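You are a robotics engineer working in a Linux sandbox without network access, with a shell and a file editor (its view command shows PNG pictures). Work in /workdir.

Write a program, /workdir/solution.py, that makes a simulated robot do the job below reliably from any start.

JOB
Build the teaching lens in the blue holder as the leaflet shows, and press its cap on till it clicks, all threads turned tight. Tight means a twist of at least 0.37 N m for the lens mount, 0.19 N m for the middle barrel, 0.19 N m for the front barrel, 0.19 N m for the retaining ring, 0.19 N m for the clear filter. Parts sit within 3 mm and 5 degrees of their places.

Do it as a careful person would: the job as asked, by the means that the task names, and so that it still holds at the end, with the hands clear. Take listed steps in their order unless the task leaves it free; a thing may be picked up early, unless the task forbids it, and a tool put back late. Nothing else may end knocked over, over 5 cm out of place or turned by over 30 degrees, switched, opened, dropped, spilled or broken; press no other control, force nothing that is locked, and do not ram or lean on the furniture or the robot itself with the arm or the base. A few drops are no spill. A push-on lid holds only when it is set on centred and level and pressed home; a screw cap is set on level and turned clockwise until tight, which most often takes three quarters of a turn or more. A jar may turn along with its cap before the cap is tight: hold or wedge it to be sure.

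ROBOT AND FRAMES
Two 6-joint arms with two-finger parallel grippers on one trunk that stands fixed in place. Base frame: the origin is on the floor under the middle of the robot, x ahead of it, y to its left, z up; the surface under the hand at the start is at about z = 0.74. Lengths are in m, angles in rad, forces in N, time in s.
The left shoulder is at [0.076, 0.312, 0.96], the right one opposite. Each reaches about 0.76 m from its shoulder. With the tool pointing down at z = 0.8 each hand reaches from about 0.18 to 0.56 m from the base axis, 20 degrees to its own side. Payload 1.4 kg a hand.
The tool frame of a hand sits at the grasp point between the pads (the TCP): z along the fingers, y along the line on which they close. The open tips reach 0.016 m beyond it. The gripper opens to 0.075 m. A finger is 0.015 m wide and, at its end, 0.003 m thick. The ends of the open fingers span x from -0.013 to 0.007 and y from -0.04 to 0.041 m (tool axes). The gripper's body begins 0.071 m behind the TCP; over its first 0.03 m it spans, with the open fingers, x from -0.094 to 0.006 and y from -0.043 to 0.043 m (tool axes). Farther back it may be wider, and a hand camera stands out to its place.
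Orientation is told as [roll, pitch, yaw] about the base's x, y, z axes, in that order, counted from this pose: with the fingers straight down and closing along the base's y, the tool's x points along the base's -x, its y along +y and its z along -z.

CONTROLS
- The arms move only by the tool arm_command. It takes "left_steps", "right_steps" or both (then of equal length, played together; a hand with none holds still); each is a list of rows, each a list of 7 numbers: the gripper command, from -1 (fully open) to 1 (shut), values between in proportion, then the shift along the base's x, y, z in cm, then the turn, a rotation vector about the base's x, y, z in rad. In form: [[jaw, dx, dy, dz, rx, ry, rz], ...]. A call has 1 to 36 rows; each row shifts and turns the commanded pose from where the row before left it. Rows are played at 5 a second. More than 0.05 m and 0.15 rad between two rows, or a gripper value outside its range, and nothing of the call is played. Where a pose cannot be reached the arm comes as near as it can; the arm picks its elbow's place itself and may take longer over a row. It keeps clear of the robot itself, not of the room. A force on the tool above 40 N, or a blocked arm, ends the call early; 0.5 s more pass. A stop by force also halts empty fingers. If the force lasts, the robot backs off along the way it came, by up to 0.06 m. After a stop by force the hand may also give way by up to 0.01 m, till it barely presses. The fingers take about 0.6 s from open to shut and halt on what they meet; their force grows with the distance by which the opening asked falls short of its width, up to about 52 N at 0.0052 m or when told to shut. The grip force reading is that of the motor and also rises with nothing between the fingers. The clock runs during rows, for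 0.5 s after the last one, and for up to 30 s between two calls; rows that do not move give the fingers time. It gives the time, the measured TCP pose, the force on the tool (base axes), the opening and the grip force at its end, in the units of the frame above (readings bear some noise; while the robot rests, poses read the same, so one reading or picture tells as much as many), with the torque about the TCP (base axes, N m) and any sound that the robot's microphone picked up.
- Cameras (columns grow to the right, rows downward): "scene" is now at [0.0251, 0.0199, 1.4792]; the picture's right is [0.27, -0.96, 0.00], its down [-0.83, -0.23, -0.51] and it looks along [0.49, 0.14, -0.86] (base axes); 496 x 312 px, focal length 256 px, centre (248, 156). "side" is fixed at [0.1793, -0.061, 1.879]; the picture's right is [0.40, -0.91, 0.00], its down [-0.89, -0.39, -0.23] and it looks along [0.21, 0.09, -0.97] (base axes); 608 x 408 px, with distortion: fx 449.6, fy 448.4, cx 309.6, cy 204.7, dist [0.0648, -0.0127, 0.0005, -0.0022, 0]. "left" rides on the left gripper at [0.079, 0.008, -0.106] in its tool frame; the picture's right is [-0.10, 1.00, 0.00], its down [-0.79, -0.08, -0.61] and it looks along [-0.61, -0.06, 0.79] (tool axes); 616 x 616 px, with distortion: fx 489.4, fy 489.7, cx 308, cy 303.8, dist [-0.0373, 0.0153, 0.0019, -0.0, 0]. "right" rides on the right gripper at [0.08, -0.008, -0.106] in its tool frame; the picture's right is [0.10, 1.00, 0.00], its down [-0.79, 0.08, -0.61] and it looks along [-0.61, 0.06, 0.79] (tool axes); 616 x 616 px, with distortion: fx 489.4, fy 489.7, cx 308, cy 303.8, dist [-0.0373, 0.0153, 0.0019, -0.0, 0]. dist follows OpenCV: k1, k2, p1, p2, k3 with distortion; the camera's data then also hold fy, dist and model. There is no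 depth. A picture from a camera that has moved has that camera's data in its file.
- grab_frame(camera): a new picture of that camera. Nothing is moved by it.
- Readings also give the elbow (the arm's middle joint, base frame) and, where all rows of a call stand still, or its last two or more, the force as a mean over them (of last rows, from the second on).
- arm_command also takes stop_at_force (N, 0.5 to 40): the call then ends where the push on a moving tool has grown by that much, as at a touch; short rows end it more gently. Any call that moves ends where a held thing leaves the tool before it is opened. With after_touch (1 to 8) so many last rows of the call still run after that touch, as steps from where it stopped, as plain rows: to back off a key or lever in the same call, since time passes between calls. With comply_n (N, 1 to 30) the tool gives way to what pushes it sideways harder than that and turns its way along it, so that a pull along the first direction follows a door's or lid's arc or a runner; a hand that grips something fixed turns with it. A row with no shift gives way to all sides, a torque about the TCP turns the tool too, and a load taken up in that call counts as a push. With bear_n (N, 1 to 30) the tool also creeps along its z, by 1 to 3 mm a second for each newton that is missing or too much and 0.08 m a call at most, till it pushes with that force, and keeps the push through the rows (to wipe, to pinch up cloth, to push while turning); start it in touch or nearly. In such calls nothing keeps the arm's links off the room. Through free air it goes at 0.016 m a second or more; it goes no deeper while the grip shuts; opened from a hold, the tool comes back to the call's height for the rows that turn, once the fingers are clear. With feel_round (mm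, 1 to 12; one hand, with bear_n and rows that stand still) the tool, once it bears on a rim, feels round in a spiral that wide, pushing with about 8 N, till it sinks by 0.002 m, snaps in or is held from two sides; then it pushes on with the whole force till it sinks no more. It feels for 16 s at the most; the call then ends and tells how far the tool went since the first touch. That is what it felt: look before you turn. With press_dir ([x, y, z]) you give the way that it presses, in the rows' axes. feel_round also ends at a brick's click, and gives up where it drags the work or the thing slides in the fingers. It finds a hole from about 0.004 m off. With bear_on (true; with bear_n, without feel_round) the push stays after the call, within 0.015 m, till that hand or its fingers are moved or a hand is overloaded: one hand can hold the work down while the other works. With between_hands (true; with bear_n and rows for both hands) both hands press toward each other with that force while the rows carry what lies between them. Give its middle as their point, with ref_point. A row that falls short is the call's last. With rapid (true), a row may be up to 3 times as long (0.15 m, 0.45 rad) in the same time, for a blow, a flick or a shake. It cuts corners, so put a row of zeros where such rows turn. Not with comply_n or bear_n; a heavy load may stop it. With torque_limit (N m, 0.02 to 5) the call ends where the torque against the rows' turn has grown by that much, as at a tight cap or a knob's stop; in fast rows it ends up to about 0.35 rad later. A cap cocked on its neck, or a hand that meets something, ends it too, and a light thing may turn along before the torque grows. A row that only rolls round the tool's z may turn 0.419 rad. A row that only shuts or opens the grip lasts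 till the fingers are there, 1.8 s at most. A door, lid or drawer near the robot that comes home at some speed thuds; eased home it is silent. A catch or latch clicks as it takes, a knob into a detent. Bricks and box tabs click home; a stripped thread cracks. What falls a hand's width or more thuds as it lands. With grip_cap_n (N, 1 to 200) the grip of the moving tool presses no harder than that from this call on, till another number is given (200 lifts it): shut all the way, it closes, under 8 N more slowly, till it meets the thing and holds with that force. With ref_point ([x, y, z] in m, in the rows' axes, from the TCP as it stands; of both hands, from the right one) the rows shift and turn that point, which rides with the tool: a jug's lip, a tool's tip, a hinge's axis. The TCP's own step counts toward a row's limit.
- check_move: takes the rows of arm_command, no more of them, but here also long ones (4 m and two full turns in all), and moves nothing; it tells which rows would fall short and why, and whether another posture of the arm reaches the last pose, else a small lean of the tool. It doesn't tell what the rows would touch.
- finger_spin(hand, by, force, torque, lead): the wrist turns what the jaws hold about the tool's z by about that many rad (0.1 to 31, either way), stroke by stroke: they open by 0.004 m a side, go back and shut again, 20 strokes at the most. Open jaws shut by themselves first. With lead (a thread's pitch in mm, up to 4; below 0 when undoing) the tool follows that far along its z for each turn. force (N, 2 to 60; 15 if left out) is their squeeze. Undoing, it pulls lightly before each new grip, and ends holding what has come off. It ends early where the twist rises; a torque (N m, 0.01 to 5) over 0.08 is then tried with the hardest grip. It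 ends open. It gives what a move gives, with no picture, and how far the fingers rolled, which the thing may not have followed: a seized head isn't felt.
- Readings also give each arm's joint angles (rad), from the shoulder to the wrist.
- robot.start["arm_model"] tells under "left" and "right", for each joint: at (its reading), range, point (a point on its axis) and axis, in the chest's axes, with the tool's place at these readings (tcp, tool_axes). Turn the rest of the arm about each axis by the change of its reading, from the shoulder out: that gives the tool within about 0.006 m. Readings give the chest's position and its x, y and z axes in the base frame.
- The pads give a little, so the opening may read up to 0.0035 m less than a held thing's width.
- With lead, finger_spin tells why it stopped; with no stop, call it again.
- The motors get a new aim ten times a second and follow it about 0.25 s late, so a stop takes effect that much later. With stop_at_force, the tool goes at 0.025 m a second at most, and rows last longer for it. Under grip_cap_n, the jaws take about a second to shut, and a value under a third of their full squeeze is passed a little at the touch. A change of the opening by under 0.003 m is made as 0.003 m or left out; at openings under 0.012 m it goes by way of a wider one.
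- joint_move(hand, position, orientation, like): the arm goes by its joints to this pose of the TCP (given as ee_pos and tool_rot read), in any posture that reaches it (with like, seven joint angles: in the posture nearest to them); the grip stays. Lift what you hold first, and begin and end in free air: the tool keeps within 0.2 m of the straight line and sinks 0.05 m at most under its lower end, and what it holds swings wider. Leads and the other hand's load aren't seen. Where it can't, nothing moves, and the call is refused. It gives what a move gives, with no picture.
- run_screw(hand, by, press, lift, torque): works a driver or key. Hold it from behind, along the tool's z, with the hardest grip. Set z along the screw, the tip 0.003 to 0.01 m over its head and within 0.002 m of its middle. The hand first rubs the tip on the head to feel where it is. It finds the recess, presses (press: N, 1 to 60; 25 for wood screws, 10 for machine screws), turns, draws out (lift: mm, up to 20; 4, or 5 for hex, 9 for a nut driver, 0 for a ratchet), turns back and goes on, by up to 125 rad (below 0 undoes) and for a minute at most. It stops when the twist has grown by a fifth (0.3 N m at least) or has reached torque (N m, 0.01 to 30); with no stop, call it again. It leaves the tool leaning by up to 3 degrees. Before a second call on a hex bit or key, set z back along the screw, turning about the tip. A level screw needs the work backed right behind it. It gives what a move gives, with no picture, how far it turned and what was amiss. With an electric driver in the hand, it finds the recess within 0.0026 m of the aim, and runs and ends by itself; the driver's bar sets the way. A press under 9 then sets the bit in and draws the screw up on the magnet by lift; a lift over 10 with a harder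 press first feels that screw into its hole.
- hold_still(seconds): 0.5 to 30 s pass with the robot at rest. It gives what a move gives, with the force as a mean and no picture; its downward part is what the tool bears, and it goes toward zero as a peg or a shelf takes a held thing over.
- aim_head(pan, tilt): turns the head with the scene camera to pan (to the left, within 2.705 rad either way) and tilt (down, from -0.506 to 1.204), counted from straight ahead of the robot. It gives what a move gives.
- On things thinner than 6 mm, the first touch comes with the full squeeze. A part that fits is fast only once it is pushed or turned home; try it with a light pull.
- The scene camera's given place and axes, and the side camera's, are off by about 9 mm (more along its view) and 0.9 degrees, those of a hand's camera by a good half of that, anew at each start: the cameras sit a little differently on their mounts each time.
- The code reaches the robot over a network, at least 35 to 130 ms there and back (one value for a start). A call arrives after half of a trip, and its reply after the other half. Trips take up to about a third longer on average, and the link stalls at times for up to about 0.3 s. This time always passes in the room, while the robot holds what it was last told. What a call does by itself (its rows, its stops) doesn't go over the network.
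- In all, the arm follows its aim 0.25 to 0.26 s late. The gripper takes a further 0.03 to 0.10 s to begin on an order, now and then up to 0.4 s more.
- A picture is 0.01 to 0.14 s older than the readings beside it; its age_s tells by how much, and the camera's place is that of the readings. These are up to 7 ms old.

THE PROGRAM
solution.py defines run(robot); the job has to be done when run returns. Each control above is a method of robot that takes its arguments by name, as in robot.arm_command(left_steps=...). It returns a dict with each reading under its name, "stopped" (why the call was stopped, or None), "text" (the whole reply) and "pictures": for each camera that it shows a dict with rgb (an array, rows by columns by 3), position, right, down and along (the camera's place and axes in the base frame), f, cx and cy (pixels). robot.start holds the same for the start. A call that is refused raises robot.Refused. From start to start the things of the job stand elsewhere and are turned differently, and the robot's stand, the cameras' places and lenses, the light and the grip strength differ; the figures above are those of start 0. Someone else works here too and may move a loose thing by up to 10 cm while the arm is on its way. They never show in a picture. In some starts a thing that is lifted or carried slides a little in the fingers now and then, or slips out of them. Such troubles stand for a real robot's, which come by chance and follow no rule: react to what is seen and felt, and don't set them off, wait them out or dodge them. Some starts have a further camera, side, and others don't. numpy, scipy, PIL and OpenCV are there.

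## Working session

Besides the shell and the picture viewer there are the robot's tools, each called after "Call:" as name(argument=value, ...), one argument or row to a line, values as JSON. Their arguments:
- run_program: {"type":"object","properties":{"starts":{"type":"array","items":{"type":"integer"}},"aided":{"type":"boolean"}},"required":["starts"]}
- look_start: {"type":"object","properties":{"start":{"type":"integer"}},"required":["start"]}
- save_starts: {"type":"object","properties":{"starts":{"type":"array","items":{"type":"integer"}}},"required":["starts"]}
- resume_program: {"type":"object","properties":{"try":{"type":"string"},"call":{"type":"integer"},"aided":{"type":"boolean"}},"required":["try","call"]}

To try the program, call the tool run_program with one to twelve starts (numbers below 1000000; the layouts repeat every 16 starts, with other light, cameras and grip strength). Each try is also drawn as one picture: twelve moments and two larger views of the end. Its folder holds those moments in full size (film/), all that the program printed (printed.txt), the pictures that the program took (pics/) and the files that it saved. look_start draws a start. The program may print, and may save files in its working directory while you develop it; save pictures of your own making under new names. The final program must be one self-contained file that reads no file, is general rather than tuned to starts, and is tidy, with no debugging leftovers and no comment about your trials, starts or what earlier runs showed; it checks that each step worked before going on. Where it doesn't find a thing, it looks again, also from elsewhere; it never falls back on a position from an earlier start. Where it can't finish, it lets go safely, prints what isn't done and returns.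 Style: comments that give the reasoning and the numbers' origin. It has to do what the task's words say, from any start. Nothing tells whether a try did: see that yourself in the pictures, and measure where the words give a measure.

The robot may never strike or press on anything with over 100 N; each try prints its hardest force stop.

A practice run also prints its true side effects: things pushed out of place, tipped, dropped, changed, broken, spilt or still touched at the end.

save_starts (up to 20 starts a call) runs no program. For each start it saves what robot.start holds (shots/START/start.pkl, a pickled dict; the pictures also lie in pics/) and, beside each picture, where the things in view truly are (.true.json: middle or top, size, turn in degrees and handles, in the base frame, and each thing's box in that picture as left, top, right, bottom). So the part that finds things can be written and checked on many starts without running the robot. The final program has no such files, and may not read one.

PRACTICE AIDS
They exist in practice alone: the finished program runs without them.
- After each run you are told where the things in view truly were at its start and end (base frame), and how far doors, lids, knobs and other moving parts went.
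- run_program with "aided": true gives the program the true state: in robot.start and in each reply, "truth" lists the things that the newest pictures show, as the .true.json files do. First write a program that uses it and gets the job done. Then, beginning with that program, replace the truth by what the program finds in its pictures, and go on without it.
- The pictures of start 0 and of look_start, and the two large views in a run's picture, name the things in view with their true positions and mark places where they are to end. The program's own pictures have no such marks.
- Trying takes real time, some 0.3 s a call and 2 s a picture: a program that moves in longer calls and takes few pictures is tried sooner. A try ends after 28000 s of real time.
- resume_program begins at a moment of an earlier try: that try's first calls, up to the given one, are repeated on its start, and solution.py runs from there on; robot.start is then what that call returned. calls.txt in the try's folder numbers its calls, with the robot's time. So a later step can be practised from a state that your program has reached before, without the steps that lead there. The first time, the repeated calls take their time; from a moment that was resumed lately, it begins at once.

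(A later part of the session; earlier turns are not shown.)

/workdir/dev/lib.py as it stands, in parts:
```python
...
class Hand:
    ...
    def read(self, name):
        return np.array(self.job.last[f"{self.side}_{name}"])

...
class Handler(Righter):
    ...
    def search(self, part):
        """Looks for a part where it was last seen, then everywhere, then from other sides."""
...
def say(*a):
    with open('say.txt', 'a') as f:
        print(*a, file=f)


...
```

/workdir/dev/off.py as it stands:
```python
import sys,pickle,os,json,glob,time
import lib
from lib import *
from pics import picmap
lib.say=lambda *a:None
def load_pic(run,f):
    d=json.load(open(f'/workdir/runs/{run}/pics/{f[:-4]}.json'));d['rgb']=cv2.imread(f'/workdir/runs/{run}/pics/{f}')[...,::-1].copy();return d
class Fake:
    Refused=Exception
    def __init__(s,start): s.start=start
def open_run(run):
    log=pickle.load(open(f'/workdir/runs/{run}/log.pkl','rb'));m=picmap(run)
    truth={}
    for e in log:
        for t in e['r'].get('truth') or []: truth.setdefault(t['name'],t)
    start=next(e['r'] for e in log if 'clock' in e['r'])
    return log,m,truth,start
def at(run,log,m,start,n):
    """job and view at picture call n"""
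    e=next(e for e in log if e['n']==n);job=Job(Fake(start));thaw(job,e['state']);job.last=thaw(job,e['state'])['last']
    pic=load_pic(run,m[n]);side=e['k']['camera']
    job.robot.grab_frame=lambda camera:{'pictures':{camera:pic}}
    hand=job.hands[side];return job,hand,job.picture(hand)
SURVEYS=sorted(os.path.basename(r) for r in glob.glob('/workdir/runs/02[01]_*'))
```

Call:
run_program(
  starts=[161,163,164,172,177,178,179,180,181,185,187,191],
  aided=true,
)

```text
start 161: the program ran to its end; ended at 1668 s after 1115 calls; force stops 0; side effects: none; picture: runs/047_start161/film.png
truly, at the start (base frame, m): small lens cell middle [0.472, 0.136, 0.752], turned 0.0 degrees; aperture ring middle [0.577, 0.374, 0.749], turned -129.0 degrees; iris unit middle [0.523, 0.64, 0.749], turned -114.0 degrees; flat lens cell middle [0.53, 0.002, 0.747], turned -21.0 degrees; focus ring middle [0.435, 0.229, 0.752], turned -163.0 degrees; large lens cell middle [0.348, 0.413, 0.75], turned 167.0 degrees; lens mount middle [0.374, 0.333, 0.757], turned -164.0 degrees; middle barrel middle [0.511, -0.191, 0.76], turned -56.0 degrees; front barrel middle [0.595, 0.112, 0.762], turned -64.0 degrees; retaining ring middle [0.605, 0.022, 0.751], turned 77.0 degrees; clear filter middle [0.603, 0.22, 0.745], turned 174.0 degrees; front cap middle [0.439, -0.032, 0.746], turned 69.0 degrees
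truly, at the end (base frame, m): small lens cell middle [0.52, 0.24, 0.79], turned 14.0 degrees; aperture ring middle [0.52, 0.24, 0.777], turned -144.0 degrees; iris unit middle [0.52, 0.24, 0.825], turned -158.0 degrees; flat lens cell middle [0.52, 0.24, 0.839], turned 4.0 degrees; focus ring middle [0.52, 0.24, 0.807], turned -159.0 degrees; large lens cell middle [0.52, 0.24, 0.862], turned 139.0 degrees; lens mount middle [0.52, 0.24, 0.775], turned -168.0 degrees; middle barrel middle [0.52, 0.24, 0.806], turned 59.0 degrees; front barrel middle [0.52, 0.24, 0.842], turned -32.0 degrees; retaining ring middle [0.52, 0.24, 0.869], turned 130.0 degrees; clear filter middle [0.52, 0.24, 0.883], turned -29.0 degrees; front cap middle [0.52, 0.24, 0.892], turned 102.0 degrees
Trouble: put in
Trouble: the fingers did not shut on the middle barrel as they should
Trouble: put in
Trouble: put in

start 163: the program ran to its end; ended at 1720 s after 1203 calls; force stops 0; side effects: none; picture: runs/047_start163/film.png
truly, at the start (base frame, m): small lens cell middle [0.427, 0.06, 0.752], turned 142.0 degrees; aperture ring middle [0.407, 0.268, 0.749], turned 152.0 degrees; iris unit middle [0.52, 0.162, 0.749], turned -81.0 degrees; flat lens cell middle [0.535, -0.335, 0.747], turned 130.0 degrees; focus ring middle [0.37, 0.184, 0.752], turned -86.0 degrees; large lens cell middle [0.611, 0.214, 0.75], turned -18.0 degrees; lens mount middle [0.55, 0.343, 0.757], turned 5.0 degrees; middle barrel middle [0.393, -0.074, 0.76], turned 13.0 degrees; front barrel middle [0.472, -0.474, 0.762], turned -93.0 degrees; retaining ring middle [0.354, -0.175, 0.751], turned -93.0 degrees; clear filter middle [0.606, -0.014, 0.745], turned 178.0 degrees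; front cap middle [0.599, -0.223, 0.746], turned 54.0 degrees
truly, at the end (base frame, m): small lens cell middle [0.52, 0.04, 0.79], turned 146.0 degrees; aperture ring middle [0.52, 0.04, 0.777], turned 128.0 degrees; iris unit middle [0.52, 0.04, 0.825], turned -93.0 degrees; flat lens cell middle [0.52, 0.04, 0.839], turned -166.0 degrees; focus ring middle [0.52, 0.04, 0.807], turned -94.0 degrees; large lens cell middle [0.52, 0.04, 0.862], turned -39.0 degrees; lens mount middle [0.52, 0.04, 0.775], turned -56.0 degrees; middle barrel middle [0.52, 0.04, 0.806], turned 66.0 degrees; front barrel middle [0.52, 0.04, 0.842], turned 23.0 degrees; retaining ring middle [0.52, 0.04, 0.869], turned -31.0 degrees; clear filter middle [0.52, 0.04, 0.883], turned -148.0 degrees; front cap middle [0.52, 0.04, 0.892], turned 99.0 degrees
Trouble: the fingers did not shut on the middle barrel as they should
Trouble: put in
Trouble: put in
Trouble: the fingers did not shut on the clear filter as they should
Trouble: the cap does not click

start 164: the program ran to its end; ended at 1632 s after 1176 calls; force stops 0; side effects: none; picture: runs/047_start164/film.png
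truly, at the start (base frame, m): small lens cell middle [0.6, -0.216, 0.752], turned -152.0 degrees; aperture ring middle [0.545, 0.364, 0.749], turned 34.0 degrees; iris unit middle [0.667, 0.447, 0.749], turned -27.0 degrees; flat lens cell middle [0.514, -0.222, 0.747], turned 45.0 degrees; focus ring middle [0.486, 0.263, 0.752], turned 133.0 degrees; large lens cell middle [0.364, 0.361, 0.75], turned 24.0 degrees; lens mount middle [0.429, 0.45, 0.757], turned -155.0 degrees; middle barrel middle [0.487, -0.126, 0.76], turned -79.0 degrees; front barrel middle [0.293, 0.033, 0.762], turned -95.0 degrees; retaining ring middle [0.412, 0.141, 0.751], turned 71.0 degrees; clear filter middle [0.552, 0.056, 0.745], turned -154.0 degrees; front cap middle [0.59, 0.244, 0.746], turned 1.0 degrees
truly, at the end (base frame, m): small lens cell middle [0.52, 0.14, 0.79], turned -87.0 degrees; aperture ring middle [0.52, 0.14, 0.777], turned 8.0 degrees; iris unit middle [0.52, 0.14, 0.825], turned -59.0 degrees; flat lens cell middle [0.52, 0.14, 0.839], turned 105.0 degrees; focus ring middle [0.52, 0.14, 0.807], turned 119.0 degrees; large lens cell middle [0.52, 0.14, 0.862], turned -6.0 degrees; lens mount middle [0.52, 0.14, 0.775], turned 138.0 degrees; middle barrel middle [0.52, 0.14, 0.806], turned -19.0 degrees; front barrel middle [0.52, 0.14, 0.842], turned -22.0 degrees; retaining ring middle [0.52, 0.14, 0.869], turned 102.0 degrees; clear filter middle [0.52, 0.14, 0.883], turned -113.0 degrees; front cap middle [0.52, 0.14, 0.892], turned -11.0 degrees
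Trouble: the fingers did not shut on the lens mount as they should
Trouble: the fingers did not shut on the clear filter as they should
Trouble: the cap does not click

start 172: the program ran to its end; ended at 1328 s after 492 calls; force stops 0; side effects: none; picture: runs/047_start172/film.png
truly, at the start (base frame, m): small lens cell middle [0.385, -0.005, 0.752], turned -115.0 degrees; aperture ring middle [0.328, 0.164, 0.749], turned -89.0 degrees; iris unit middle [0.553, 0.363, 0.749], turned -103.0 degrees; flat lens cell middle [0.363, -0.289, 0.747], turned -10.0 degrees; focus ring middle [0.437, 0.177, 0.752], turned -20.0 degrees; large lens cell middle [0.645, 0.137, 0.75], turned -72.0 degrees; lens mount middle [0.297, 0.547, 0.757], turned 111.0 degrees; middle barrel middle [0.638, 0.035, 0.76], turned 134.0 degrees; front barrel middle [0.555, -0.122, 0.762], turned 57.0 degrees; retaining ring middle [0.504, -0.027, 0.751], turned -84.0 degrees; clear filter middle [0.64, 0.253, 0.745], turned 171.0 degrees; front cap middle [0.537, 0.21, 0.746], turned 171.0 degrees
truly, at the end (base frame, m): small lens cell middle [0.52, 0.09, 0.79], turned -100.0 degrees; aperture ring middle [0.52, 0.09, 0.777], turned -79.0 degrees; iris unit middle [0.553, 0.363, 0.749], turned -103.0 degrees; flat lens cell middle [0.363, -0.289, 0.747], turned -10.0 degrees; focus ring middle [0.437, 0.177, 0.752], turned -20.0 degrees; large lens cell middle [0.645, 0.137, 0.75], turned -72.0 degrees; lens mount middle [0.52, 0.09, 0.775], turned -10.0 degrees; middle barrel middle [0.607, -0.086, 0.76], turned -120.0 degrees; front barrel middle [0.555, -0.122, 0.762], turned 57.0 degrees; retaining ring middle [0.504, -0.027, 0.751], turned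 -84.0 degrees; clear filter middle [0.64, 0.253, 0.745], turned 171.0 degrees; front cap middle [0.537, 0.21, 0.746], turned 171.0 degrees
Trouble: put in
Trouble: stopped in row 7 (right hand): the held thing left the tool; the commanded pose is now the measured one
<run_path>.DeadEnd: the middle barrel was not found

start 177: the program ran to its end; ended at 1537 s after 1040 calls; force stops 0; side effects: none; picture: runs/047_start177/film.png
truly, at the start (base frame, m): small lens cell middle [0.472, 0.135, 0.752], turned 0.0 degrees; aperture ring middle [0.577, 0.374, 0.749], turned -129.0 degrees; iris unit middle [0.523, 0.64, 0.749], turned -114.0 degrees; flat lens cell middle [0.53, 0.001, 0.747], turned -21.0 degrees; focus ring middle [0.435, 0.229, 0.752], turned -163.0 degrees; large lens cell middle [0.348, 0.413, 0.75], turned 167.0 degrees; lens mount middle [0.374, 0.332, 0.757], turned -164.0 degrees; middle barrel middle [0.511, -0.191, 0.76], turned -57.0 degrees; front barrel middle [0.595, 0.112, 0.762], turned -64.0 degrees; retaining ring middle [0.605, 0.022, 0.751], turned 77.0 degrees; clear filter middle [0.603, 0.22, 0.745], turned 174.0 degrees; front cap middle [0.439, -0.032, 0.746], turned 69.0 degrees
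truly, at the end (base frame, m): small lens cell middle [0.52, 0.24, 0.79], turned 14.0 degrees; aperture ring middle [0.52, 0.24, 0.777], turned -145.0 degrees; iris unit middle [0.52, 0.24, 0.825], turned -157.0 degrees; flat lens cell middle [0.52, 0.24, 0.839], turned 4.0 degrees; focus ring middle [0.52, 0.24, 0.807], turned -159.0 degrees; large lens cell middle [0.52, 0.24, 0.862], turned 138.0 degrees; lens mount middle [0.52, 0.24, 0.775], turned 156.0 degrees; middle barrel middle [0.52, 0.24, 0.806], turned 52.0 degrees; front barrel middle [0.52, 0.24, 0.842], turned -17.0 degrees; retaining ring middle [0.52, 0.24, 0.869], turned 129.0 degrees; clear filter middle [0.52, 0.24, 0.883], turned -150.0 degrees; front cap middle [0.52, 0.24, 0.892], turned 103.0 degrees
Trouble: put in
Trouble: put in
Trouble: put in

start 178: the program ran to its end; ended at 1637 s after 1105 calls; force stops 0; side effects: none; picture: runs/047_start178/film.png
truly, at the start (base frame, m): small lens cell middle [0.68, -0.006, 0.752], turned 23.0 degrees; aperture ring middle [0.634, 0.603, 0.749], turned -168.0 degrees; iris unit middle [0.454, 0.518, 0.749], turned -20.0 degrees; flat lens cell middle [0.54, 0.01, 0.747], turned -168.0 degrees; focus ring middle [0.591, 0.122, 0.752], turned 14.0 degrees; large lens cell middle [0.483, 0.685, 0.75], turned 161.0 degrees; lens mount middle [0.441, 0.116, 0.757], turned 90.0 degrees; middle barrel middle [0.37, -0.093, 0.76], turned 75.0 degrees; front barrel middle [0.498, 0.391, 0.762], turned 56.0 degrees; retaining ring middle [0.389, -0.233, 0.751], turned 149.0 degrees; clear filter middle [0.304, 0.229, 0.745], turned -165.0 degrees; front cap middle [0.419, 0.279, 0.746], turned 90.0 degrees
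truly, at the end (base frame, m): small lens cell middle [0.52, 0.24, 0.79], turned 41.0 degrees; aperture ring middle [0.52, 0.24, 0.777], turned 157.0 degrees; iris unit middle [0.52, 0.24, 0.825], turned -57.0 degrees; flat lens cell middle [0.52, 0.24, 0.839], turned -145.0 degrees; focus ring middle [0.52, 0.24, 0.807], turned 25.0 degrees; large lens cell middle [0.52, 0.24, 0.862], turned 110.0 degrees; lens mount middle [0.52, 0.24, 0.775], turned 117.0 degrees; middle barrel middle [0.52, 0.24, 0.806], turned 154.0 degrees; front barrel middle [0.52, 0.24, 0.842], turned 72.0 degrees; retaining ring middle [0.52, 0.24, 0.869], turned -80.0 degrees; clear filter middle [0.52, 0.24, 0.883], turned -155.0 degrees; front cap middle [0.52, 0.24, 0.892], turned 94.0 degrees
Trouble: put in
Trouble: put in
Trouble: the fingers did not shut on the retaining ring as they should
Trouble: the cap does not click

start 179: the program ran to its end; ended at 1668 s after 1182 calls; force stops 0; side effects: none; picture: runs/047_start179/film.png
truly, at the start (base frame, m): small lens cell middle [0.427, 0.06, 0.752], turned 142.0 degrees; aperture ring middle [0.407, 0.268, 0.749], turned 152.0 degrees; iris unit middle [0.52, 0.162, 0.749], turned -81.0 degrees; flat lens cell middle [0.535, -0.335, 0.747], turned 130.0 degrees; focus ring middle [0.37, 0.184, 0.752], turned -86.0 degrees; large lens cell middle [0.611, 0.214, 0.75], turned -18.0 degrees; lens mount middle [0.55, 0.343, 0.757], turned 5.0 degrees; middle barrel middle [0.393, -0.074, 0.76], turned 13.0 degrees; front barrel middle [0.472, -0.474, 0.762], turned -93.0 degrees; retaining ring middle [0.354, -0.175, 0.751], turned -93.0 degrees; clear filter middle [0.606, -0.014, 0.745], turned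 178.0 degrees; front cap middle [0.599, -0.223, 0.746], turned 54.0 degrees
truly, at the end (base frame, m): small lens cell middle [0.52, 0.04, 0.79], turned 145.0 degrees; aperture ring middle [0.52, 0.04, 0.777], turned 128.0 degrees; iris unit middle [0.52, 0.04, 0.825], turned -94.0 degrees; flat lens cell middle [0.52, 0.039, 0.839], turned -166.0 degrees; focus ring middle [0.52, 0.04, 0.807], turned -95.0 degrees; large lens cell middle [0.52, 0.04, 0.862], turned -39.0 degrees; lens mount middle [0.52, 0.04, 0.775], turned -56.0 degrees; middle barrel middle [0.52, 0.04, 0.806], turned 66.0 degrees; front barrel middle [0.52, 0.04, 0.842], turned 24.0 degrees; retaining ring middle [0.52, 0.04, 0.869], turned -29.0 degrees; clear filter middle [0.52, 0.04, 0.883], turned -148.0 degrees; front cap middle [0.52, 0.04, 0.892], turned 99.0 degrees
Trouble: the fingers did not shut on the retaining ring as they should
Trouble: the fingers did not shut on the clear filter as they should
Trouble: put in

start 180: the program ran to its end; ended at 1676 s after 1104 calls; force stops 0; side effects: none; picture: runs/047_start180/film.png
truly, at the start (base frame, m): small lens cell middle [0.6, -0.216, 0.752], turned -152.0 degrees; aperture ring middle [0.545, 0.364, 0.749], turned 34.0 degrees; iris unit middle [0.667, 0.447, 0.749], turned -27.0 degrees; flat lens cell middle [0.514, -0.222, 0.747], turned 45.0 degrees; focus ring middle [0.486, 0.264, 0.752], turned 133.0 degrees; large lens cell middle [0.364, 0.361, 0.75], turned 24.0 degrees; lens mount middle [0.429, 0.45, 0.757], turned -155.0 degrees; middle barrel middle [0.487, -0.126, 0.76], turned -79.0 degrees; front barrel middle [0.293, 0.033, 0.762], turned -95.0 degrees; retaining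 ring middle [0.412, 0.141, 0.751], turned 71.0 degrees; clear filter middle [0.552, 0.056, 0.745], turned -154.0 degrees; front cap middle [0.59, 0.244, 0.746], turned 1.0 degrees
truly, at the end (base frame, m): small lens cell middle [0.52, 0.14, 0.79], turned -92.0 degrees; aperture ring middle [0.52, 0.14, 0.777], turned 7.0 degrees; iris unit middle [0.52, 0.14, 0.825], turned -58.0 degrees; flat lens cell middle [0.52, 0.14, 0.839], turned 104.0 degrees; focus ring middle [0.52, 0.14, 0.807], turned 117.0 degrees; large lens cell middle [0.52, 0.14, 0.862], turned -9.0 degrees; lens mount middle [0.52, 0.14, 0.775], turned 137.0 degrees; middle barrel middle [0.52, 0.14, 0.806], turned 7.0 degrees; front barrel middle [0.52, 0.14, 0.842], turned -23.0 degrees; retaining ring middle [0.52, 0.14, 0.869], turned 101.0 degrees; clear filter middle [0.52, 0.14, 0.883], turned -120.0 degrees; front cap middle [0.52, 0.14, 0.892], turned -12.0 degrees
Trouble: the fingers did not shut on the lens mount as they should
Trouble: put in
Trouble: put in
Trouble: put in

start 181: the program ran to its end; ended at 1772 s after 1294 calls; force stops 0; side effects: none; picture: runs/047_start181/film.png
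truly, at the start (base frame, m): small lens cell middle [0.411, -0.242, 0.752], turned 82.0 degrees; aperture ring middle [0.318, 0.563, 0.749], turned 153.0 degrees; iris unit middle [0.48, 0.224, 0.749], turned -145.0 degrees; flat lens cell middle [0.51, -0.128, 0.747], turned 110.0 degrees; focus ring middle [0.374, 0.122, 0.752], turned -144.0 degrees; large lens cell middle [0.466, 0.042, 0.75], turned 154.0 degrees; lens mount middle [0.583, 0.242, 0.757], turned -8.0 degrees; middle barrel middle [0.437, -0.044, 0.76], turned 110.0 degrees; front barrel middle [0.607, 0.149, 0.762], turned 25.0 degrees; retaining ring middle [0.593, -0.083, 0.751], turned 118.0 degrees; clear filter middle [0.662, 0.252, 0.745], turned -86.0 degrees; front cap middle [0.618, 0.04, 0.746], turned 162.0 degrees
truly, at the end (base frame, m): small lens cell middle [0.52, 0.14, 0.79], turned 169.0 degrees; aperture ring middle [0.52, 0.14, 0.777], turned 88.0 degrees; iris unit middle [0.52, 0.14, 0.825], turned -154.0 degrees; flat lens cell middle [0.521, 0.14, 0.839], turned 153.0 degrees; focus ring middle [0.52, 0.14, 0.807], turned -133.0 degrees; large lens cell middle [0.52, 0.14, 0.862], turned 168.0 degrees; lens mount middle [0.52, 0.14, 0.775], turned -47.0 degrees; middle barrel middle [0.52, 0.14, 0.806], turned 86.0 degrees; front barrel middle [0.52, 0.14, 0.842], turned 56.0 degrees; retaining ring middle [0.52, 0.14, 0.869], turned -169.0 degrees; clear filter middle [0.52, 0.14, 0.883], turned -67.0 degrees; front cap middle [0.52, 0.14, 0.892], turned 151.0 degrees
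Trouble: the fingers did not shut on the lens mount as they should
Trouble: the clear filter has wandered off its thread
Trouble: stopped in row 2 (left hand): the held thing left the tool; the commanded pose is now the measured one
Trouble: the cap does not click
Trouble: stopped in row 1 (left hand): the held thing left the tool; the commanded pose is now the measured one

start 185: the program ran to its end; ended at 1616 s after 1066 calls; force stops 0; side effects: none; picture: runs/047_start185/film.png
truly, at the start (base frame, m): small lens cell middle [0.523, 0.267, 0.752], turned -169.0 degrees; aperture ring middle [0.371, 0.281, 0.749], turned -152.0 degrees; iris unit middle [0.41, 0.57, 0.749], turned 45.0 degrees; flat lens cell middle [0.49, -0.336, 0.747], turned 4.0 degrees; focus ring middle [0.4, 0.098, 0.752], turned -161.0 degrees; large lens cell middle [0.36, 0.391, 0.75], turned 98.0 degrees; lens mount middle [0.474, 0.413, 0.757], turned 68.0 degrees; middle barrel middle [0.398, -0.251, 0.76], turned -126.0 degrees; front barrel middle [0.571, -0.148, 0.762], turned 89.0 degrees; retaining ring middle [0.754, -0.134, 0.751], turned -25.0 degrees; clear filter middle [0.631, 0.478, 0.745], turned 125.0 degrees; front cap middle [0.565, 0.039, 0.746], turned 22.0 degrees
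truly, at the end (base frame, m): small lens cell middle [0.52, 0.14, 0.79], turned 176.0 degrees; aperture ring middle [0.52, 0.14, 0.777], turned -168.0 degrees; iris unit middle [0.52, 0.14, 0.825], turned -12.0 degrees; flat lens cell middle [0.52, 0.14, 0.839], turned 105.0 degrees; focus ring middle [0.52, 0.14, 0.807], turned -150.0 degrees; large lens cell middle [0.52, 0.14, 0.862], turned 62.0 degrees; lens mount middle [0.52, 0.14, 0.775], turned 7.0 degrees; middle barrel middle [0.52, 0.14, 0.806], turned -3.0 degrees; front barrel middle [0.52, 0.14, 0.842], turned 167.0 degrees; retaining ring middle [0.52, 0.14, 0.869], turned 53.0 degrees; clear filter middle [0.52, 0.14, 0.883], turned 122.0 degrees; front cap middle [0.52, 0.14, 0.892], turned -4.0 degrees
Trouble: put in

start 187: the program ran to its end; ended at 1562 s after 1081 calls; force stops 0; side effects: none; picture: runs/047_start187/film.png
truly, at the start (base frame, m): small lens cell middle [0.553, 0.078, 0.752], turned -104.0 degrees; aperture ring middle [0.443, 0.099, 0.749], turned 62.0 degrees; iris unit middle [0.559, 0.334, 0.749], turned -134.0 degrees; flat lens cell middle [0.538, -0.206, 0.747], turned -64.0 degrees; focus ring middle [0.333, 0.621, 0.752], turned -81.0 degrees; large lens cell middle [0.593, 0.236, 0.75], turned -162.0 degrees; lens mount middle [0.342, 0.088, 0.757], turned 134.0 degrees; middle barrel middle [0.389, -0.069, 0.76], turned 34.0 degrees; front barrel middle [0.631, 0.046, 0.762], turned 90.0 degrees; retaining ring middle [0.567, -0.079, 0.751], turned -114.0 degrees; clear filter middle [0.421, 0.188, 0.745], turned -85.0 degrees; front cap middle [0.671, -0.156, 0.746], turned 35.0 degrees
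truly, at the end (base frame, m): small lens cell middle [0.52, 0.14, 0.79], turned -82.0 degrees; aperture ring middle [0.52, 0.14, 0.777], turned 54.0 degrees; iris unit middle [0.52, 0.14, 0.825], turned -156.0 degrees; flat lens cell middle [0.521, 0.14, 0.839], turned -8.0 degrees; focus ring middle [0.519, 0.14, 0.807], turned -149.0 degrees; large lens cell middle [0.52, 0.14, 0.862], turned -175.0 degrees; lens mount middle [0.52, 0.14, 0.775], turned 125.0 degrees; middle barrel middle [0.52, 0.14, 0.806], turned 97.0 degrees; front barrel middle [0.52, 0.14, 0.842], turned 113.0 degrees; retaining ring middle [0.52, 0.14, 0.869], turned -43.0 degrees; clear filter middle [0.52, 0.14, 0.883], turned -52.0 degrees; front cap middle [0.52, 0.14, 0.892], turned 82.0 degrees
Trouble: put in
Trouble: put in
Trouble: the fingers did not shut on the clear filter as they should
Trouble: put in

start 191: the program ran to its end; ended at 1942 s after 1319 calls; force stops 0; side effects: none; picture: runs/047_start191/film.png
truly, at the start (base frame, m): small lens cell middle [0.29, -0.281, 0.752], turned -86.0 degrees; aperture ring middle [0.337, 0.344, 0.749], turned -162.0 degrees; iris unit middle [0.635, 0.101, 0.749], turned -60.0 degrees; flat lens cell middle [0.532, -0.226, 0.747], turned -139.0 degrees; focus ring middle [0.393, 0.097, 0.752], turned 96.0 degrees; large lens cell middle [0.402, 0.244, 0.75], turned -37.0 degrees; lens mount middle [0.59, 0.416, 0.757], turned -112.0 degrees; middle barrel middle [0.431, -0.456, 0.76], turned -156.0 degrees; front barrel middle [0.467, -0.012, 0.762], turned -88.0 degrees; retaining ring middle [0.424, -0.228, 0.751], turned 41.0 degrees; clear filter middle [0.454, -0.112, 0.745], turned 146.0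 degrees; front cap middle [0.647, 0.009, 0.746], turned -74.0 degrees
truly, at the end (base frame, m): small lens cell middle [0.52, 0.04, 0.79], turned -36.0 degrees; aperture ring middle [0.52, 0.04, 0.777], turned 141.0 degrees; iris unit middle [0.52, 0.04, 0.825], turned -67.0 degrees; flat lens cell middle [0.52, 0.039, 0.839], turned -92.0 degrees; focus ring middle [0.52, 0.04, 0.807], turned 97.0 degrees; large lens cell middle [0.52, 0.04, 0.862], turned -57.0 degrees; lens mount middle [0.52, 0.04, 0.775], turned 179.0 degrees; middle barrel middle [0.52, 0.04, 0.806], turned -11.0 degrees; front barrel middle [0.52, 0.04, 0.842], turned -115.0 degrees; retaining ring middle [0.52, 0.04, 0.869], turned 151.0 degrees; clear filter middle [0.52, 0.04, 0.883], turned -164.0 degrees; front cap middle [0.52, 0.04, 0.892], turned -49.0 degrees
Trouble: put in
Trouble: put in
Trouble: the fingers did not shut on the retaining ring as they should
Trouble: the clear filter has wandered off its thread
Trouble: put in
```

```bash
cd /workdir; grep -n "TROUBLE" runs/047_start172/say.txt | cut -c1-250; L=$(grep -n "TROUBLE stopped" runs/047_start172/say.txt | head -1 | cut -d: -f1); sed -n "$((L-12)),$((L+75))p" runs/047_start172/say.txt | cut -c1-190
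```

```text
135:TROUBLE put in [('lens mount', array([0.5222, 0.0903, 0.7586]))]
368:TROUBLE stopped in row 7 (right hand): the held thing left the tool; the commanded pose is now the measured one [('middle barrel', array([0.5839, 0.0017, 0.8111]))]
#275 t=384 r rows 2 p [0.6341 0.0316 0.77  ] yaw 0.52 F [-0.4, -0.2, 0.3] T [-0.03, -0.04, 0.0] op 0.062 0.1   
#276 t=385 r rows 1 p [0.6344 0.0314 0.7694] yaw 0.52 F [1.25, 0.54, -0.15] T [-0.02, 0.07, 0.02] op 0.0482 7.8   
#277 t=386 r rows 2 p [0.634  0.0311 0.7682] yaw 0.52 F [-0.7, 0.0, 0.9] T [0.02, -0.01, 0.02] op 0.0482 7.5   
#278 t=387 r rows 1 p [0.6343 0.0313 0.7685] yaw 0.52 F [-0.02, -0.25, -0.06] T [0.01, 0.0, 0.0] op 0.0614 0.1   
#279 t=388 r rows 2 p [0.634  0.0312 0.7696] yaw 0.52 F [0.7, 0.9, 0.8] T [-0.02, -0.02, -0.03] op 0.0614 0.1   
#280 t=389 r rows 2 p [0.6357 0.0321 0.774 ] yaw 0.52 F [-0.1, -1.0, 0.3] T [-0.01, 0.01, 0.01] op 0.0614 0.1   
#281 t=390 r rows 2 p [0.6343 0.0326 0.7734] yaw 0.53 F [-4.5, -2.2, 0.0] T [0.0, -0.02, -0.02] op 0.0614 0.0   
#282 t=391 r rows 1 p [0.6345 0.0322 0.7729] yaw 0.52 F [-0.35, -0.31, -0.17] T [-0.01, 0.03, -0.03] op 0.0482 10.6   
#283 t=393 r rows 4 p [0.6294 0.0295 0.8125] yaw 0.52 F [1.3, 0.0, -1.5] T [-0.01, 0.0, 0.0] op 0.0482 11.1   
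#285 picture right
  load middle barrel ('score 0.65', 1, [0.3, -0.1, -0.3], [0.1, 0.1, -0.1])
#286 t=397 r rows 20 p [ 0.58   -0.0005  0.8451] yaw 0.52 F [2.8, 1.2, -0.5] T [-0.04, 0.0, -0.02] op 0.0462 0.1  stopped in row 7 (right hand): the held thing left the tool; the commanded p
TROUBLE stopped in row 7 (right hand): the held thing left the tool; the commanded pose is now the measured one [('middle barrel', array([0.5839, 0.0017, 0.8111]))]
#287 t=398 l rows 2 p [0.2407 0.5192 0.9608] yaw 0.60 F [0.4, -0.3, -1.0] T [0.02, -0.01, 0.03] op 0.0693 0.0   
#288 t=399 l rows 1 p [0.2407 0.5192 0.9608] yaw 0.60 F [0.01, 0.04, -0.11] T [0.01, 0.0, 0.01] op 0.0749 0.0   
#289 t=400 r rows 4 p [ 0.5778 -0.0005  0.8497] yaw 0.52 F [-0.51, -0.42, -0.99] T [-0.03, 0.0, -0.01] op 0.0462 0.0   
#290 t=401 r rows 2 p [ 0.5778 -0.0005  0.8497] yaw 0.52 F [0.8, 0.6, -0.2] T [0.0, 0.0, 0.0] op 0.0462 0.1   
#292 picture right
  load middle barrel ('score 0.33', 10, [-6.8, 2.4, 10.0], [-0.8, 4.5, 0.8])
  TRUTH middle barrel [0.607, -0.086, 0.76] foot [0.74, 0.78] yaw -120.0 tilt 180
#293 t=405 r rows 2 p [ 0.5778 -0.0005  0.8497] yaw 0.52 F [1.2, 0.2, -0.2] T [0.0, -0.01, 0.01] op 0.0462 0.1   
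#294 t=406 r rows 1 p [ 0.5775 -0.0007  0.8494] yaw 0.52 F [-0.38, -0.31, 0.26] T [0.01, 0.02, -0.01] op 0.0749 0.1   
search middle barrel [0.5832 0.0023 0.74  ] False
#295 t=411 r rows 23 p [ 0.2408 -0.5207  0.9615] yaw -0.60 F [-0.41, 0.85, -0.17] T [0.01, 0.0, -0.03] op 0.0749 0.2   
#296 t=417 l rows 24 p [0.5156 0.0088 0.8621] yaw -0.01 F [-0.09, 0.05, -0.2] T [0.02, -0.02, 0.04] op 0.0749 0.0   
#298 picture left
  seen holder ('score 0.66 share 0.66', [-0.2, 0.4, -0.7])
#299 t=423 l rows 7 p [0.5186 0.0438 0.8862] yaw -0.52 F [1.0, -0.47, 0.38] T [0.03, 0.0, 0.06] op 0.0749 0.1   
#301 picture left
  seen holder ('score 0.69 share 0.39', [0.5, 0.6, -1.5])
  NEW middle barrel 0.45 [ 0.609 -0.086  0.738] was 0.00 
#302 t=428 l rows 7 p [ 0.5141 -0.0704  0.8452] yaw -0.12 F [-2.47, 2.28, 0.0] T [-0.01, -0.01, 0.0] op 0.0749 0.1   
#304 picture left
#305 t=435 l rows 12 p [ 0.569  -0.0014  0.8438] yaw -1.11 F [0.34, -0.32, 0.45] T [0.0, 0.01, 0.04] op 0.0749 0.0   
#308 picture left
  MISS middle barrel ('score 0.36 share 1.00', [4.1, -4.7, 3.9])
#309 t=442 l rows 7 p [ 0.5436 -0.0347  0.857 ] yaw -0.62 F [-1.54, 1.41, -0.21] T [0.01, 0.03, 0.02] op 0.0749 0.1   
#312 picture left
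  fallen? [('0.57', [0.61, -0.087, 0.778]), ('0.50', [0.753, -0.044, 0.771])]
  examine middle barrel [ 0.6097 -0.0871  0.7581] [0, 0, 0, 0, 0, 0, 0, 0, 0, 0, 0, 0, 0, 0, 0, 0, 0, 0, 0, 0, 0, 0, 0, 0, 0, 0, 0, 0, 0, 0, 0, 0, 0, 0, 0, 0, 0, 0, 0, 0, 0, 0, 0, 0, 0, 0, 0
  best 0 [] None None
  TRUTH middle barrel [0.607, -0.086, 0.76] foot [0.74, 0.78] yaw -120.0 tilt 180
#313 t=469 l rows 6 p [0.5419 0.0649 0.8783] yaw -0.47 F [2.49, -1.23, 0.09] T [0.0, 0.0, 0.03] op 0.0749 0.1   
#315 picture left
  seen holder ('score 0.72 share 0.23', [0.2, 0.7, -1.4])
  fallen? [('0.61', [0.605, -0.083, 0.783]), ('0.49', [0.79, -0.029, 0.772])]
#316 t=495 l rows 6 p [ 0.5601 -0.0499  0.8482] yaw -0.61 F [-2.17, 1.44, -0.35] T [0.0, -0.02, 0.0] op 0.0749 0.0   
#318 picture left
  examine middle barrel [ 0.6059 -0.0831  0.7629] [-6, 90, -38, -52, -47, -40, -31, -29, -38, -33, -41, -35, -42, -42, -47, -36, -34, -43, -61, -61, -49, -45, -63, -77, -65, -57, -44, -60, -
  best 1 [0.55] [ 0.6078 -0.0854  0.7804] [ 0.0173 -0.0073 -0.9998]
  TRUTH middle barrel [0.607, -0.086, 0.76] foot [0.74, 0.78] yaw -120.0 tilt 180
#319 t=500 l rows 8 p [0.4348 0.0458 0.8987] yaw -0.60 F [2.24, -1.39, 0.4] T [0.0, -0.01, -0.02] op 0.0749 0.0   
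#321 picture left
  seen holder ('score 0.63 share 1.00', [1.2, 0.2, -0.8])
  NEW middle barrel 0.45 [ 0.608 -0.086  0.738] was 0.00 
#322 t=505 l rows 8 p [ 0.5151 -0.0703  0.845 ] yaw -0.11 F [-0.21, -0.12, -0.04] T [0.04, 0.01, -0.01] op 0.0749 0.1   
#324 picture left
#325 t=510 l rows 7 p [ 0.5434 -0.036   0.8586] yaw -0.61 F [-0.64, 0.41, 0.61] T [0.03, -0.01, 0.01] op 0.0749 0.0   
#327 picture left
  fallen? [('0.61', [0.61, -0.087, 0.778])]
  examine middle barrel [ 0.6095 -0.0864  0.7583] [0, 0, 0, 0, 0, 0, 0, 0, 0, 0, 0, 0, 0, 0, 0, 0, 0, 0, 0, 0, 0, 0, 0, 0, 0, 0, 0, 0, 0, 0, 0, 0, 0, 0, 0, 0, 0, 0, 0, 0, 0, 0, 0, 0, 0, 0, 0
  best 0 [] None None
  TRUTH middle barrel [0.607, -0.086, 0.76] foot [0.74, 0.78] yaw -120.0 tilt 180
#328 t=531 l rows 11 p [0.5443 0.2181 0.8855] yaw -0.17 F [-0.3, -0.18, -0.93] T [0.0, -0.03, 0.01] op 0.0749 0.0   
#330 picture left
  seen holder ('score 0.64 share 0.52', [0.3, 0.6, -1.4])
  fallen? []
#331 t=564 l rows 6 p [0.4459 0.211  0.9034] yaw -0.24 F [2.08, -0.12, 0.15] T [0.0, 0.01, 0.0] op 0.0749 0.0   
#333 picture left
  seen holder ('score 0.62 share 0.76', [-0.4, 0.3, 0.4])
  fallen? []
#334 t=585 l rows 10 p [0.3167 0.032  0.908 ] yaw -0.83 F [-0.7, 0.33, -0.13] T [-0.01, -0.05, 0.01] op 0.0749 0.1   
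#336 picture left
  seen holder ('score 0.59 share 0.40', [2.0, -0.2, 4.0])
  fallen? []
#337 t=594 l rows 8 p [0.3108 0.2074 0.9075] yaw -0.37 F [0.62, -0.16, -0.01] T [0.01, -0.01, -0.01] op 0.0749 0.1   
#339 picture left
  seen holder ('score 0.64 share 0.47', [0.3, 0.6, -0.4])
  fallen? []
#340 t=601 l rows 12 p [0.5411 0.3927 0.8911] yaw 0.17 F [-2.24, -0.1, -0.21] T [0.03, -0.03, -0.01] op 0.0749 0.1   
#342 picture left
  fallen? []
#343 t=615 l rows 7 p [0.4566 0.4012 0.9096] yaw 0.24 F [1.25, 0.13, 0.59] T [0.01, 0.02, 0.0] op 0.0749 0.1   
#345 picture left
  MISS clear filter ('score 0.39 share 0.89', [3.1, -4.3, -4.8])
  NEW clear filter 0.58 [0.641 0.254 0.737] was 0.72 ['clear filter']
  fallen? []
#346 t=624 l rows 11 p [0.307  0.4002 0.9069] yaw 0.37 F [1.38, 0.64, 0.25] T [0.0, -0.03, 0.01] op 0.0749 0.0   
```

```bash
cd /workdir; cat dev/plan.py; grep -h -A12 "TROUBLE stopped.*left the tool\|is not in the fingers" runs/0{3,4}*/say.txt | grep -B0 "TRUTH\|^TROUBLE" | cut -c1-60,130-260 | head -0; python3 - <<'E'
import glob,re
seen=set()
for f in sorted(glob.glob('/workdir/runs/0[2-4]*/say.txt')):
    L=open(f).read().split('\n')
    for i,l in enumerate(L):
        if l.startswith('TROUBLE') and ('left the tool' in l or 'not in the fingers' in l):
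            m=re.search(r"\('([a-z ]+)', array\(\[(.*?)\]\)",l)
            if not m: continue
            t=[x for x in L[i:i+30] if x.startswith('  TRUTH '+m.group(1))]
            if t:
                c=re.search(r"\[(.*?)\].*tilt (\d+)",t[0]);a=[float(v) for v in m.group(2).split(',')];b=[float(v) for v in c.group(1).split(',')]
                print(f.split('/')[3],m.group(1),'from',[round(v,2) for v in a],'moved %.0f'%(1e3*((a[0]-b[0])**2+(a[1]-b[1])**2)**.5),b,'tilt',c.group(2))
E
```

```text
# dry run of the planning, with an ideal arm and perfect sight
from off import *
import random
LAY={int(r.split('start')[1])%16:r for r in SURVEYS}
HOLD={};CAL=pickle.load(open('replay_lib.pkl','rb'))
def layout(k):
    f='lay%d.pkl'%k
    if not os.path.exists(f):
        run=LAY[k];log,m,truth,start=open_run(run);rig=Rig();rig.__dict__.update(pickle.load(open('rig_%s.pkl'%run,'rb')))
        pickle.dump((truth,rig.place(HOLDER),start),open(f,'wb'))
    return pickle.load(open(f,'rb'))
class Robot:
    Refused=Exception
    def __init__(s,start): s.start=start;s.state={k:v for k,v in start.items() if k!='truth'};s.rows=0;s.gap=(1,None);s.pgap=(1,None)
    def arm_command(s,**k):
        side='left' if 'left_steps' in k else 'right';job=s.job;hand=job.hands[side];p,R=hand.reading()
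        for row in k[side+'_steps']:
            p=p+np.array(row[1:4])/100;R=rot(row[4:])@R;s.rows+=1
            q=inverse(side,p,R);assert in_range(q),(side,p,q)
            pt,Rt=job.rig.tool(side,q);op=max((1-row[0])/2*0.075,2*hand.load.wall if hand.load else 0)
            b=hand_balls(side,pt,Rt,op,hull_points(hand.load.shape,*hand.grasp)[::2] if hand.load else None)
            L=s.leaf;n=heading(math.radians(L['yaw']+90));t=np.array([-n[1],n[0],0]);d=b[:,:3]-np.r_[L['centre'][:2],TABLE]
            u,v,h=d@n+L['size'][1]/2,abs(d@t)-L['size'][0]/2,d[:,2]
            front=(-u+0.5*h)*0.894;g=np.max([front,v,h-0.265],0)-b[:,3]
            if g.min()<s.gap[0]: s.gap=(g.min(),s.doing,pt.round(3))
            others=[(*s.true[x][:2],x.shape.radius,TABLE+x.shape.height) for x in s.true if x is not hand.load and norm((s.true[x]-pt)[:2])>0.02]
            g=gap_to_posts(b,others)
            if g<s.pgap[0]: s.pgap=(g,s.doing,pt.round(3))
        s.state[side+'_ee_pos']=p;s.state[side+'_tool_rot']=Rotation.from_matrix(R@DOWN).as_euler('xyz');s.state[side+'_opening']=(1-row[0])/2*0.075;s.state[side+'_finger_force']=15.0;s.state['stopped']=None
        return dict(s.state)
    def hold_still(s,**k): return dict(s.state)
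class Dry(Job):
    def picture(s,hand): s.npic+=1;return None
    def look(s,hand,view=None,seen=(),only=None):
        if view is None: s.npic+=1
        for p in s.loose: s.loose[p].sure=True
        return {p:None for p in [HOLDER,*s.loose]}
    scan=look
    def measure_load(s,hand,view): s.robot.true.pop(hand.load,None)
    def lower(s,hand,base,yaw,entry):
        z=hand.load.rest if entry else 0
        if not entry: s.robot.true[hand.load]=base
        hand.go(*hand.pose_to_hold(base+UP*z,yaw));return z
    def screw(s,hand,part):
        s.tight=True;t=s.building_tilts(part)[0];lo,hi=s.swing_range(hand,part,t);s.txt.append('swing %.1f'%(hi-lo))
        p,R=hand.pose();hand.move(s.swung(p,R,lo-yaw_of(R),0.1));p,R=hand.pose();hand.move(s.swung(p,R,hi-yaw_of(R),0.1));p,R=hand.pose();hand.move(s.swung(p,R,(hi+lo)/2-yaw_of(R),0.1))
    def press(s,hand,part): s.tight=True
    def place_on_lens(s,hand,view,part): return s.rig.place(HOLDER)+UP*part.seat,0
    def pick(s,hand,part,yaw,tilt):
        r=s.robot;r.doing=part.name
        if s.rng.random()<s.pmove:
            for _ in range(100):
                q=s.rig.place(part)+heading(s.rng.uniform(0,6.3))*s.rng.uniform(0.04,0.1)
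                if 0.27<q[0]<0.66 and -0.5<q[1]<0.7 and gap_to_posts(np.array([[*q,part.shape.radius]]),s.posts([part]))>0.015:
                    s.rig.put(part,q,0.001);r.true[part]=q;s.txt.append('moved %s %s'%(part.name,q[:2].round(2)));return False
        return Job.pick(s,hand,part,yaw,tilt)
def work(a):
    k,seed=a;truth,H,start=layout(k);r=Robot(start);job=Dry(r);r.job=job;r.leaf=truth['leaflet'];job.txt=txt=[];job.npic=0;r.doing='survey'
    lib.say=lambda *a:txt.append(' '.join(map(str,a))) if a[0] in('relay','search') else None;lib.truly=lib.checkpoint=lambda *a:None
    job.rng=rng=np.random.default_rng(seed*16+k);job.pmove=0.15 if seed else 0;rig=job.rig
    for side in SIDES:
        own=[x for f,(A,x) in CAL.items() if int(f[14:-4])%16==k];sl=rig.first[side]+np.arange(22)
        if own and not os.environ.get('RAND'): rig.x[sl]=own[seed%len(own)][sl]
        else: rig.x[sl]=rng.multivariate_normal(rig.x[sl],rig.C[np.ix_(sl,sl)]*0.4)
    rig.put(HOLDER,H,0.001);r.true={}
    for p in KIT: rig.put(p,np.array(truth[p.name]['centre']),0.001);job.loose[p]=Record();job.loose[p].sure=True;r.true[p]=rig.place(p)
    t0=time.time();res='ok'
    try:
        for hand in job.hands.values(): hand.move(line(*hand.pose(), *PARK[hand.side], 0.04, 0.12))
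        miss=[t[:2].round(2).tolist() for t in STATIONS if not job.go_to_see(job.hand_for(t),t)]
        cal=[sum(job.go_to_see(h,H,*v) for v in CALIBRATION_VIEWS) for h in job.hands.values()]
        if miss or min(cal)<5: txt.append('unseen %s cal %s'%(miss,cal))
        job.survey=lambda:None;job.build()
    except Exception as e:
        import traceback
        res='FAIL %r %s'%(e,' < '.join(f.name for f in traceback.extract_tb(sys.exc_info()[2])[:0:-1]))
    sw=[float(t[6:]) for t in txt if t.startswith('swing')]
    return '%d/%d %s %.0fs leaf %.0f %s parts %.0f %s swing %s | %s'%(k,seed,res,time.time()-t0,r.gap[0]*1e3,r.gap[1] if r.gap[0]<0.015 else '',r.pgap[0]*1e3,r.pgap[1] if r.pgap[0]<0.003 else '',min(sw,default=0),'; '.join(t.replace('relay ','').replace(' lens cell','') for t in txt if not t.startswith('swing')) if res!='ok' or V else sum(t.startswith('relay') for t in txt))
V=os.environ.get('V')
if __name__=='__main__':
    from multiprocessing import Pool
    ks=eval(sys.argv[1]);seeds=eval(sys.argv[2])
    for l in Pool(2).imap(work,[(k,s) for s in seeds for k in ks]): print(l,flush=True)
032_start121 iris unit from [0.42, 0.56, 0.79] moved 23 [0.395, 0.552, 0.749] tilt 0
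032_start121 front barrel from [0.56, -0.16, 0.79] moved 10 [0.561, -0.152, 0.762] tilt 0
032_start121 large lens cell from [0.39, 0.3, 0.83] moved 55 [0.367, 0.348, 0.75] tilt 0
032_start122 middle barrel from [0.34, -0.06, 0.8] moved 7 [0.333, -0.058, 0.76] tilt 0
032_start122 retaining ring from [0.44, -0.11, 0.83] moved 25 [0.446, -0.131, 0.751] tilt 0
032_start125 aperture ring from [0.45, 0.17, 0.8] moved 15 [0.439, 0.182, 0.749] tilt 0
032_start125 middle barrel from [0.45, -0.15, 0.79] moved 15 [0.441, -0.143, 0.76] tilt 0
032_start125 front barrel from [0.51, -0.06, 0.8] moved 26 [0.491, -0.044, 0.762] tilt 0
033_start121 front barrel from [0.56, -0.16, 0.79] moved 27 [0.555, -0.136, 0.762] tilt 0
033_start125 aperture ring from [0.45, 0.17, 0.8] moved 16 [0.437, 0.179, 0.749] tilt 0
033_start125 large lens cell from [0.58, 0.33, 0.8] moved 23 [0.561, 0.336, 0.75] tilt 0
033_start125 retaining ring from [0.4, -0.02, 0.79] moved 18 [0.388, -0.006, 0.751] tilt 0
033_start130 lens mount from [0.43, 0.12, 0.79] moved 13 [0.439, 0.121, 0.757] tilt 0
033_start136 flat lens cell from [0.47, 0.0, 0.84] moved 116 [0.421, -0.104, 0.747] tilt 180
033_start141 clear filter from [0.5, 0.46, 0.79] moved 10 [0.492, 0.461, 0.745] tilt 0
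033_start143 front cap from [0.46, -0.07, 0.8] moved 39 [0.497, -0.072, 0.746] tilt 0
033_start143 front cap from [0.4, -0.02, 0.79] moved 112 [0.497, -0.072, 0.746] tilt 0
043_start121 middle barrel from [0.31, -0.13, 0.8] moved 27 [0.319, -0.151, 0.76] tilt 0
043_start121 iris unit from [0.42, 0.56, 0.79] moved 15 [0.403, 0.566, 0.749] tilt 0
043_start121 large lens cell from [0.43, 0.26, 0.84] moved 53 [0.404, 0.311, 0.75] tilt 0
043_start125 retaining ring from [0.48, -0.11, 0.82] moved 15 [0.474, -0.123, 0.751] tilt 0
043_start141 lens mount from [0.46, 0.33, 0.8] moved 10 [0.456, 0.327, 0.757] tilt 0
043_start141 front barrel from [0.51, 0.0, 0.79] moved 27 [0.481, -0.01, 0.762] tilt 0
043_start146 small lens cell from [0.51, 0.21, 0.82] moved 105 [0.413, 0.248, 0.752] tilt 180
043_start153 iris unit from [0.41, 0.57, 0.79] moved 9 [0.405, 0.565, 0.749] tilt 0
043_start155 middle barrel from [0.38, -0.07, 0.79] moved 22 [0.364, -0.082, 0.76] tilt 0
043_start155 iris unit from [0.55, 0.34, 0.79] moved 15 [0.557, 0.321, 0.749] tilt 0
043_start155 flat lens cell from [0.46, 0.04, 0.84] moved 61 [0.408, 0.012, 0.758] tilt 90
044_start153 small lens cell from [0.52, 0.27, 0.79] moved 35 [0.516, 0.231, 0.755] tilt 90
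044_start153 front barrel from [0.46, -0.05, 0.82] moved 146 [0.565, -0.155, 0.762] tilt 180
044_start153 front cap from [0.44, 0.03, 0.8] moved 137 [0.52, 0.14, 0.892] tilt 0
044_start155 retaining ring from [0.44, -0.03, 0.8] moved 66 [0.502, -0.054, 0.751] tilt 0
046_start164 lens mount from [0.43, 0.45, 0.79] moved 90 [0.386, 0.528, 0.757] tilt 180
046_start165 lens mount from [0.58, 0.24, 0.79] moved 28 [0.607, 0.241, 0.757] tilt 0
046_start169 front barrel from [0.42, 0.0, 0.79] moved 10 [0.414, 0.007, 0.762] tilt 0
047_start172 middle barrel from [0.58, 0.0, 0.81] moved 91 [0.607, -0.086, 0.76] tilt 180
```

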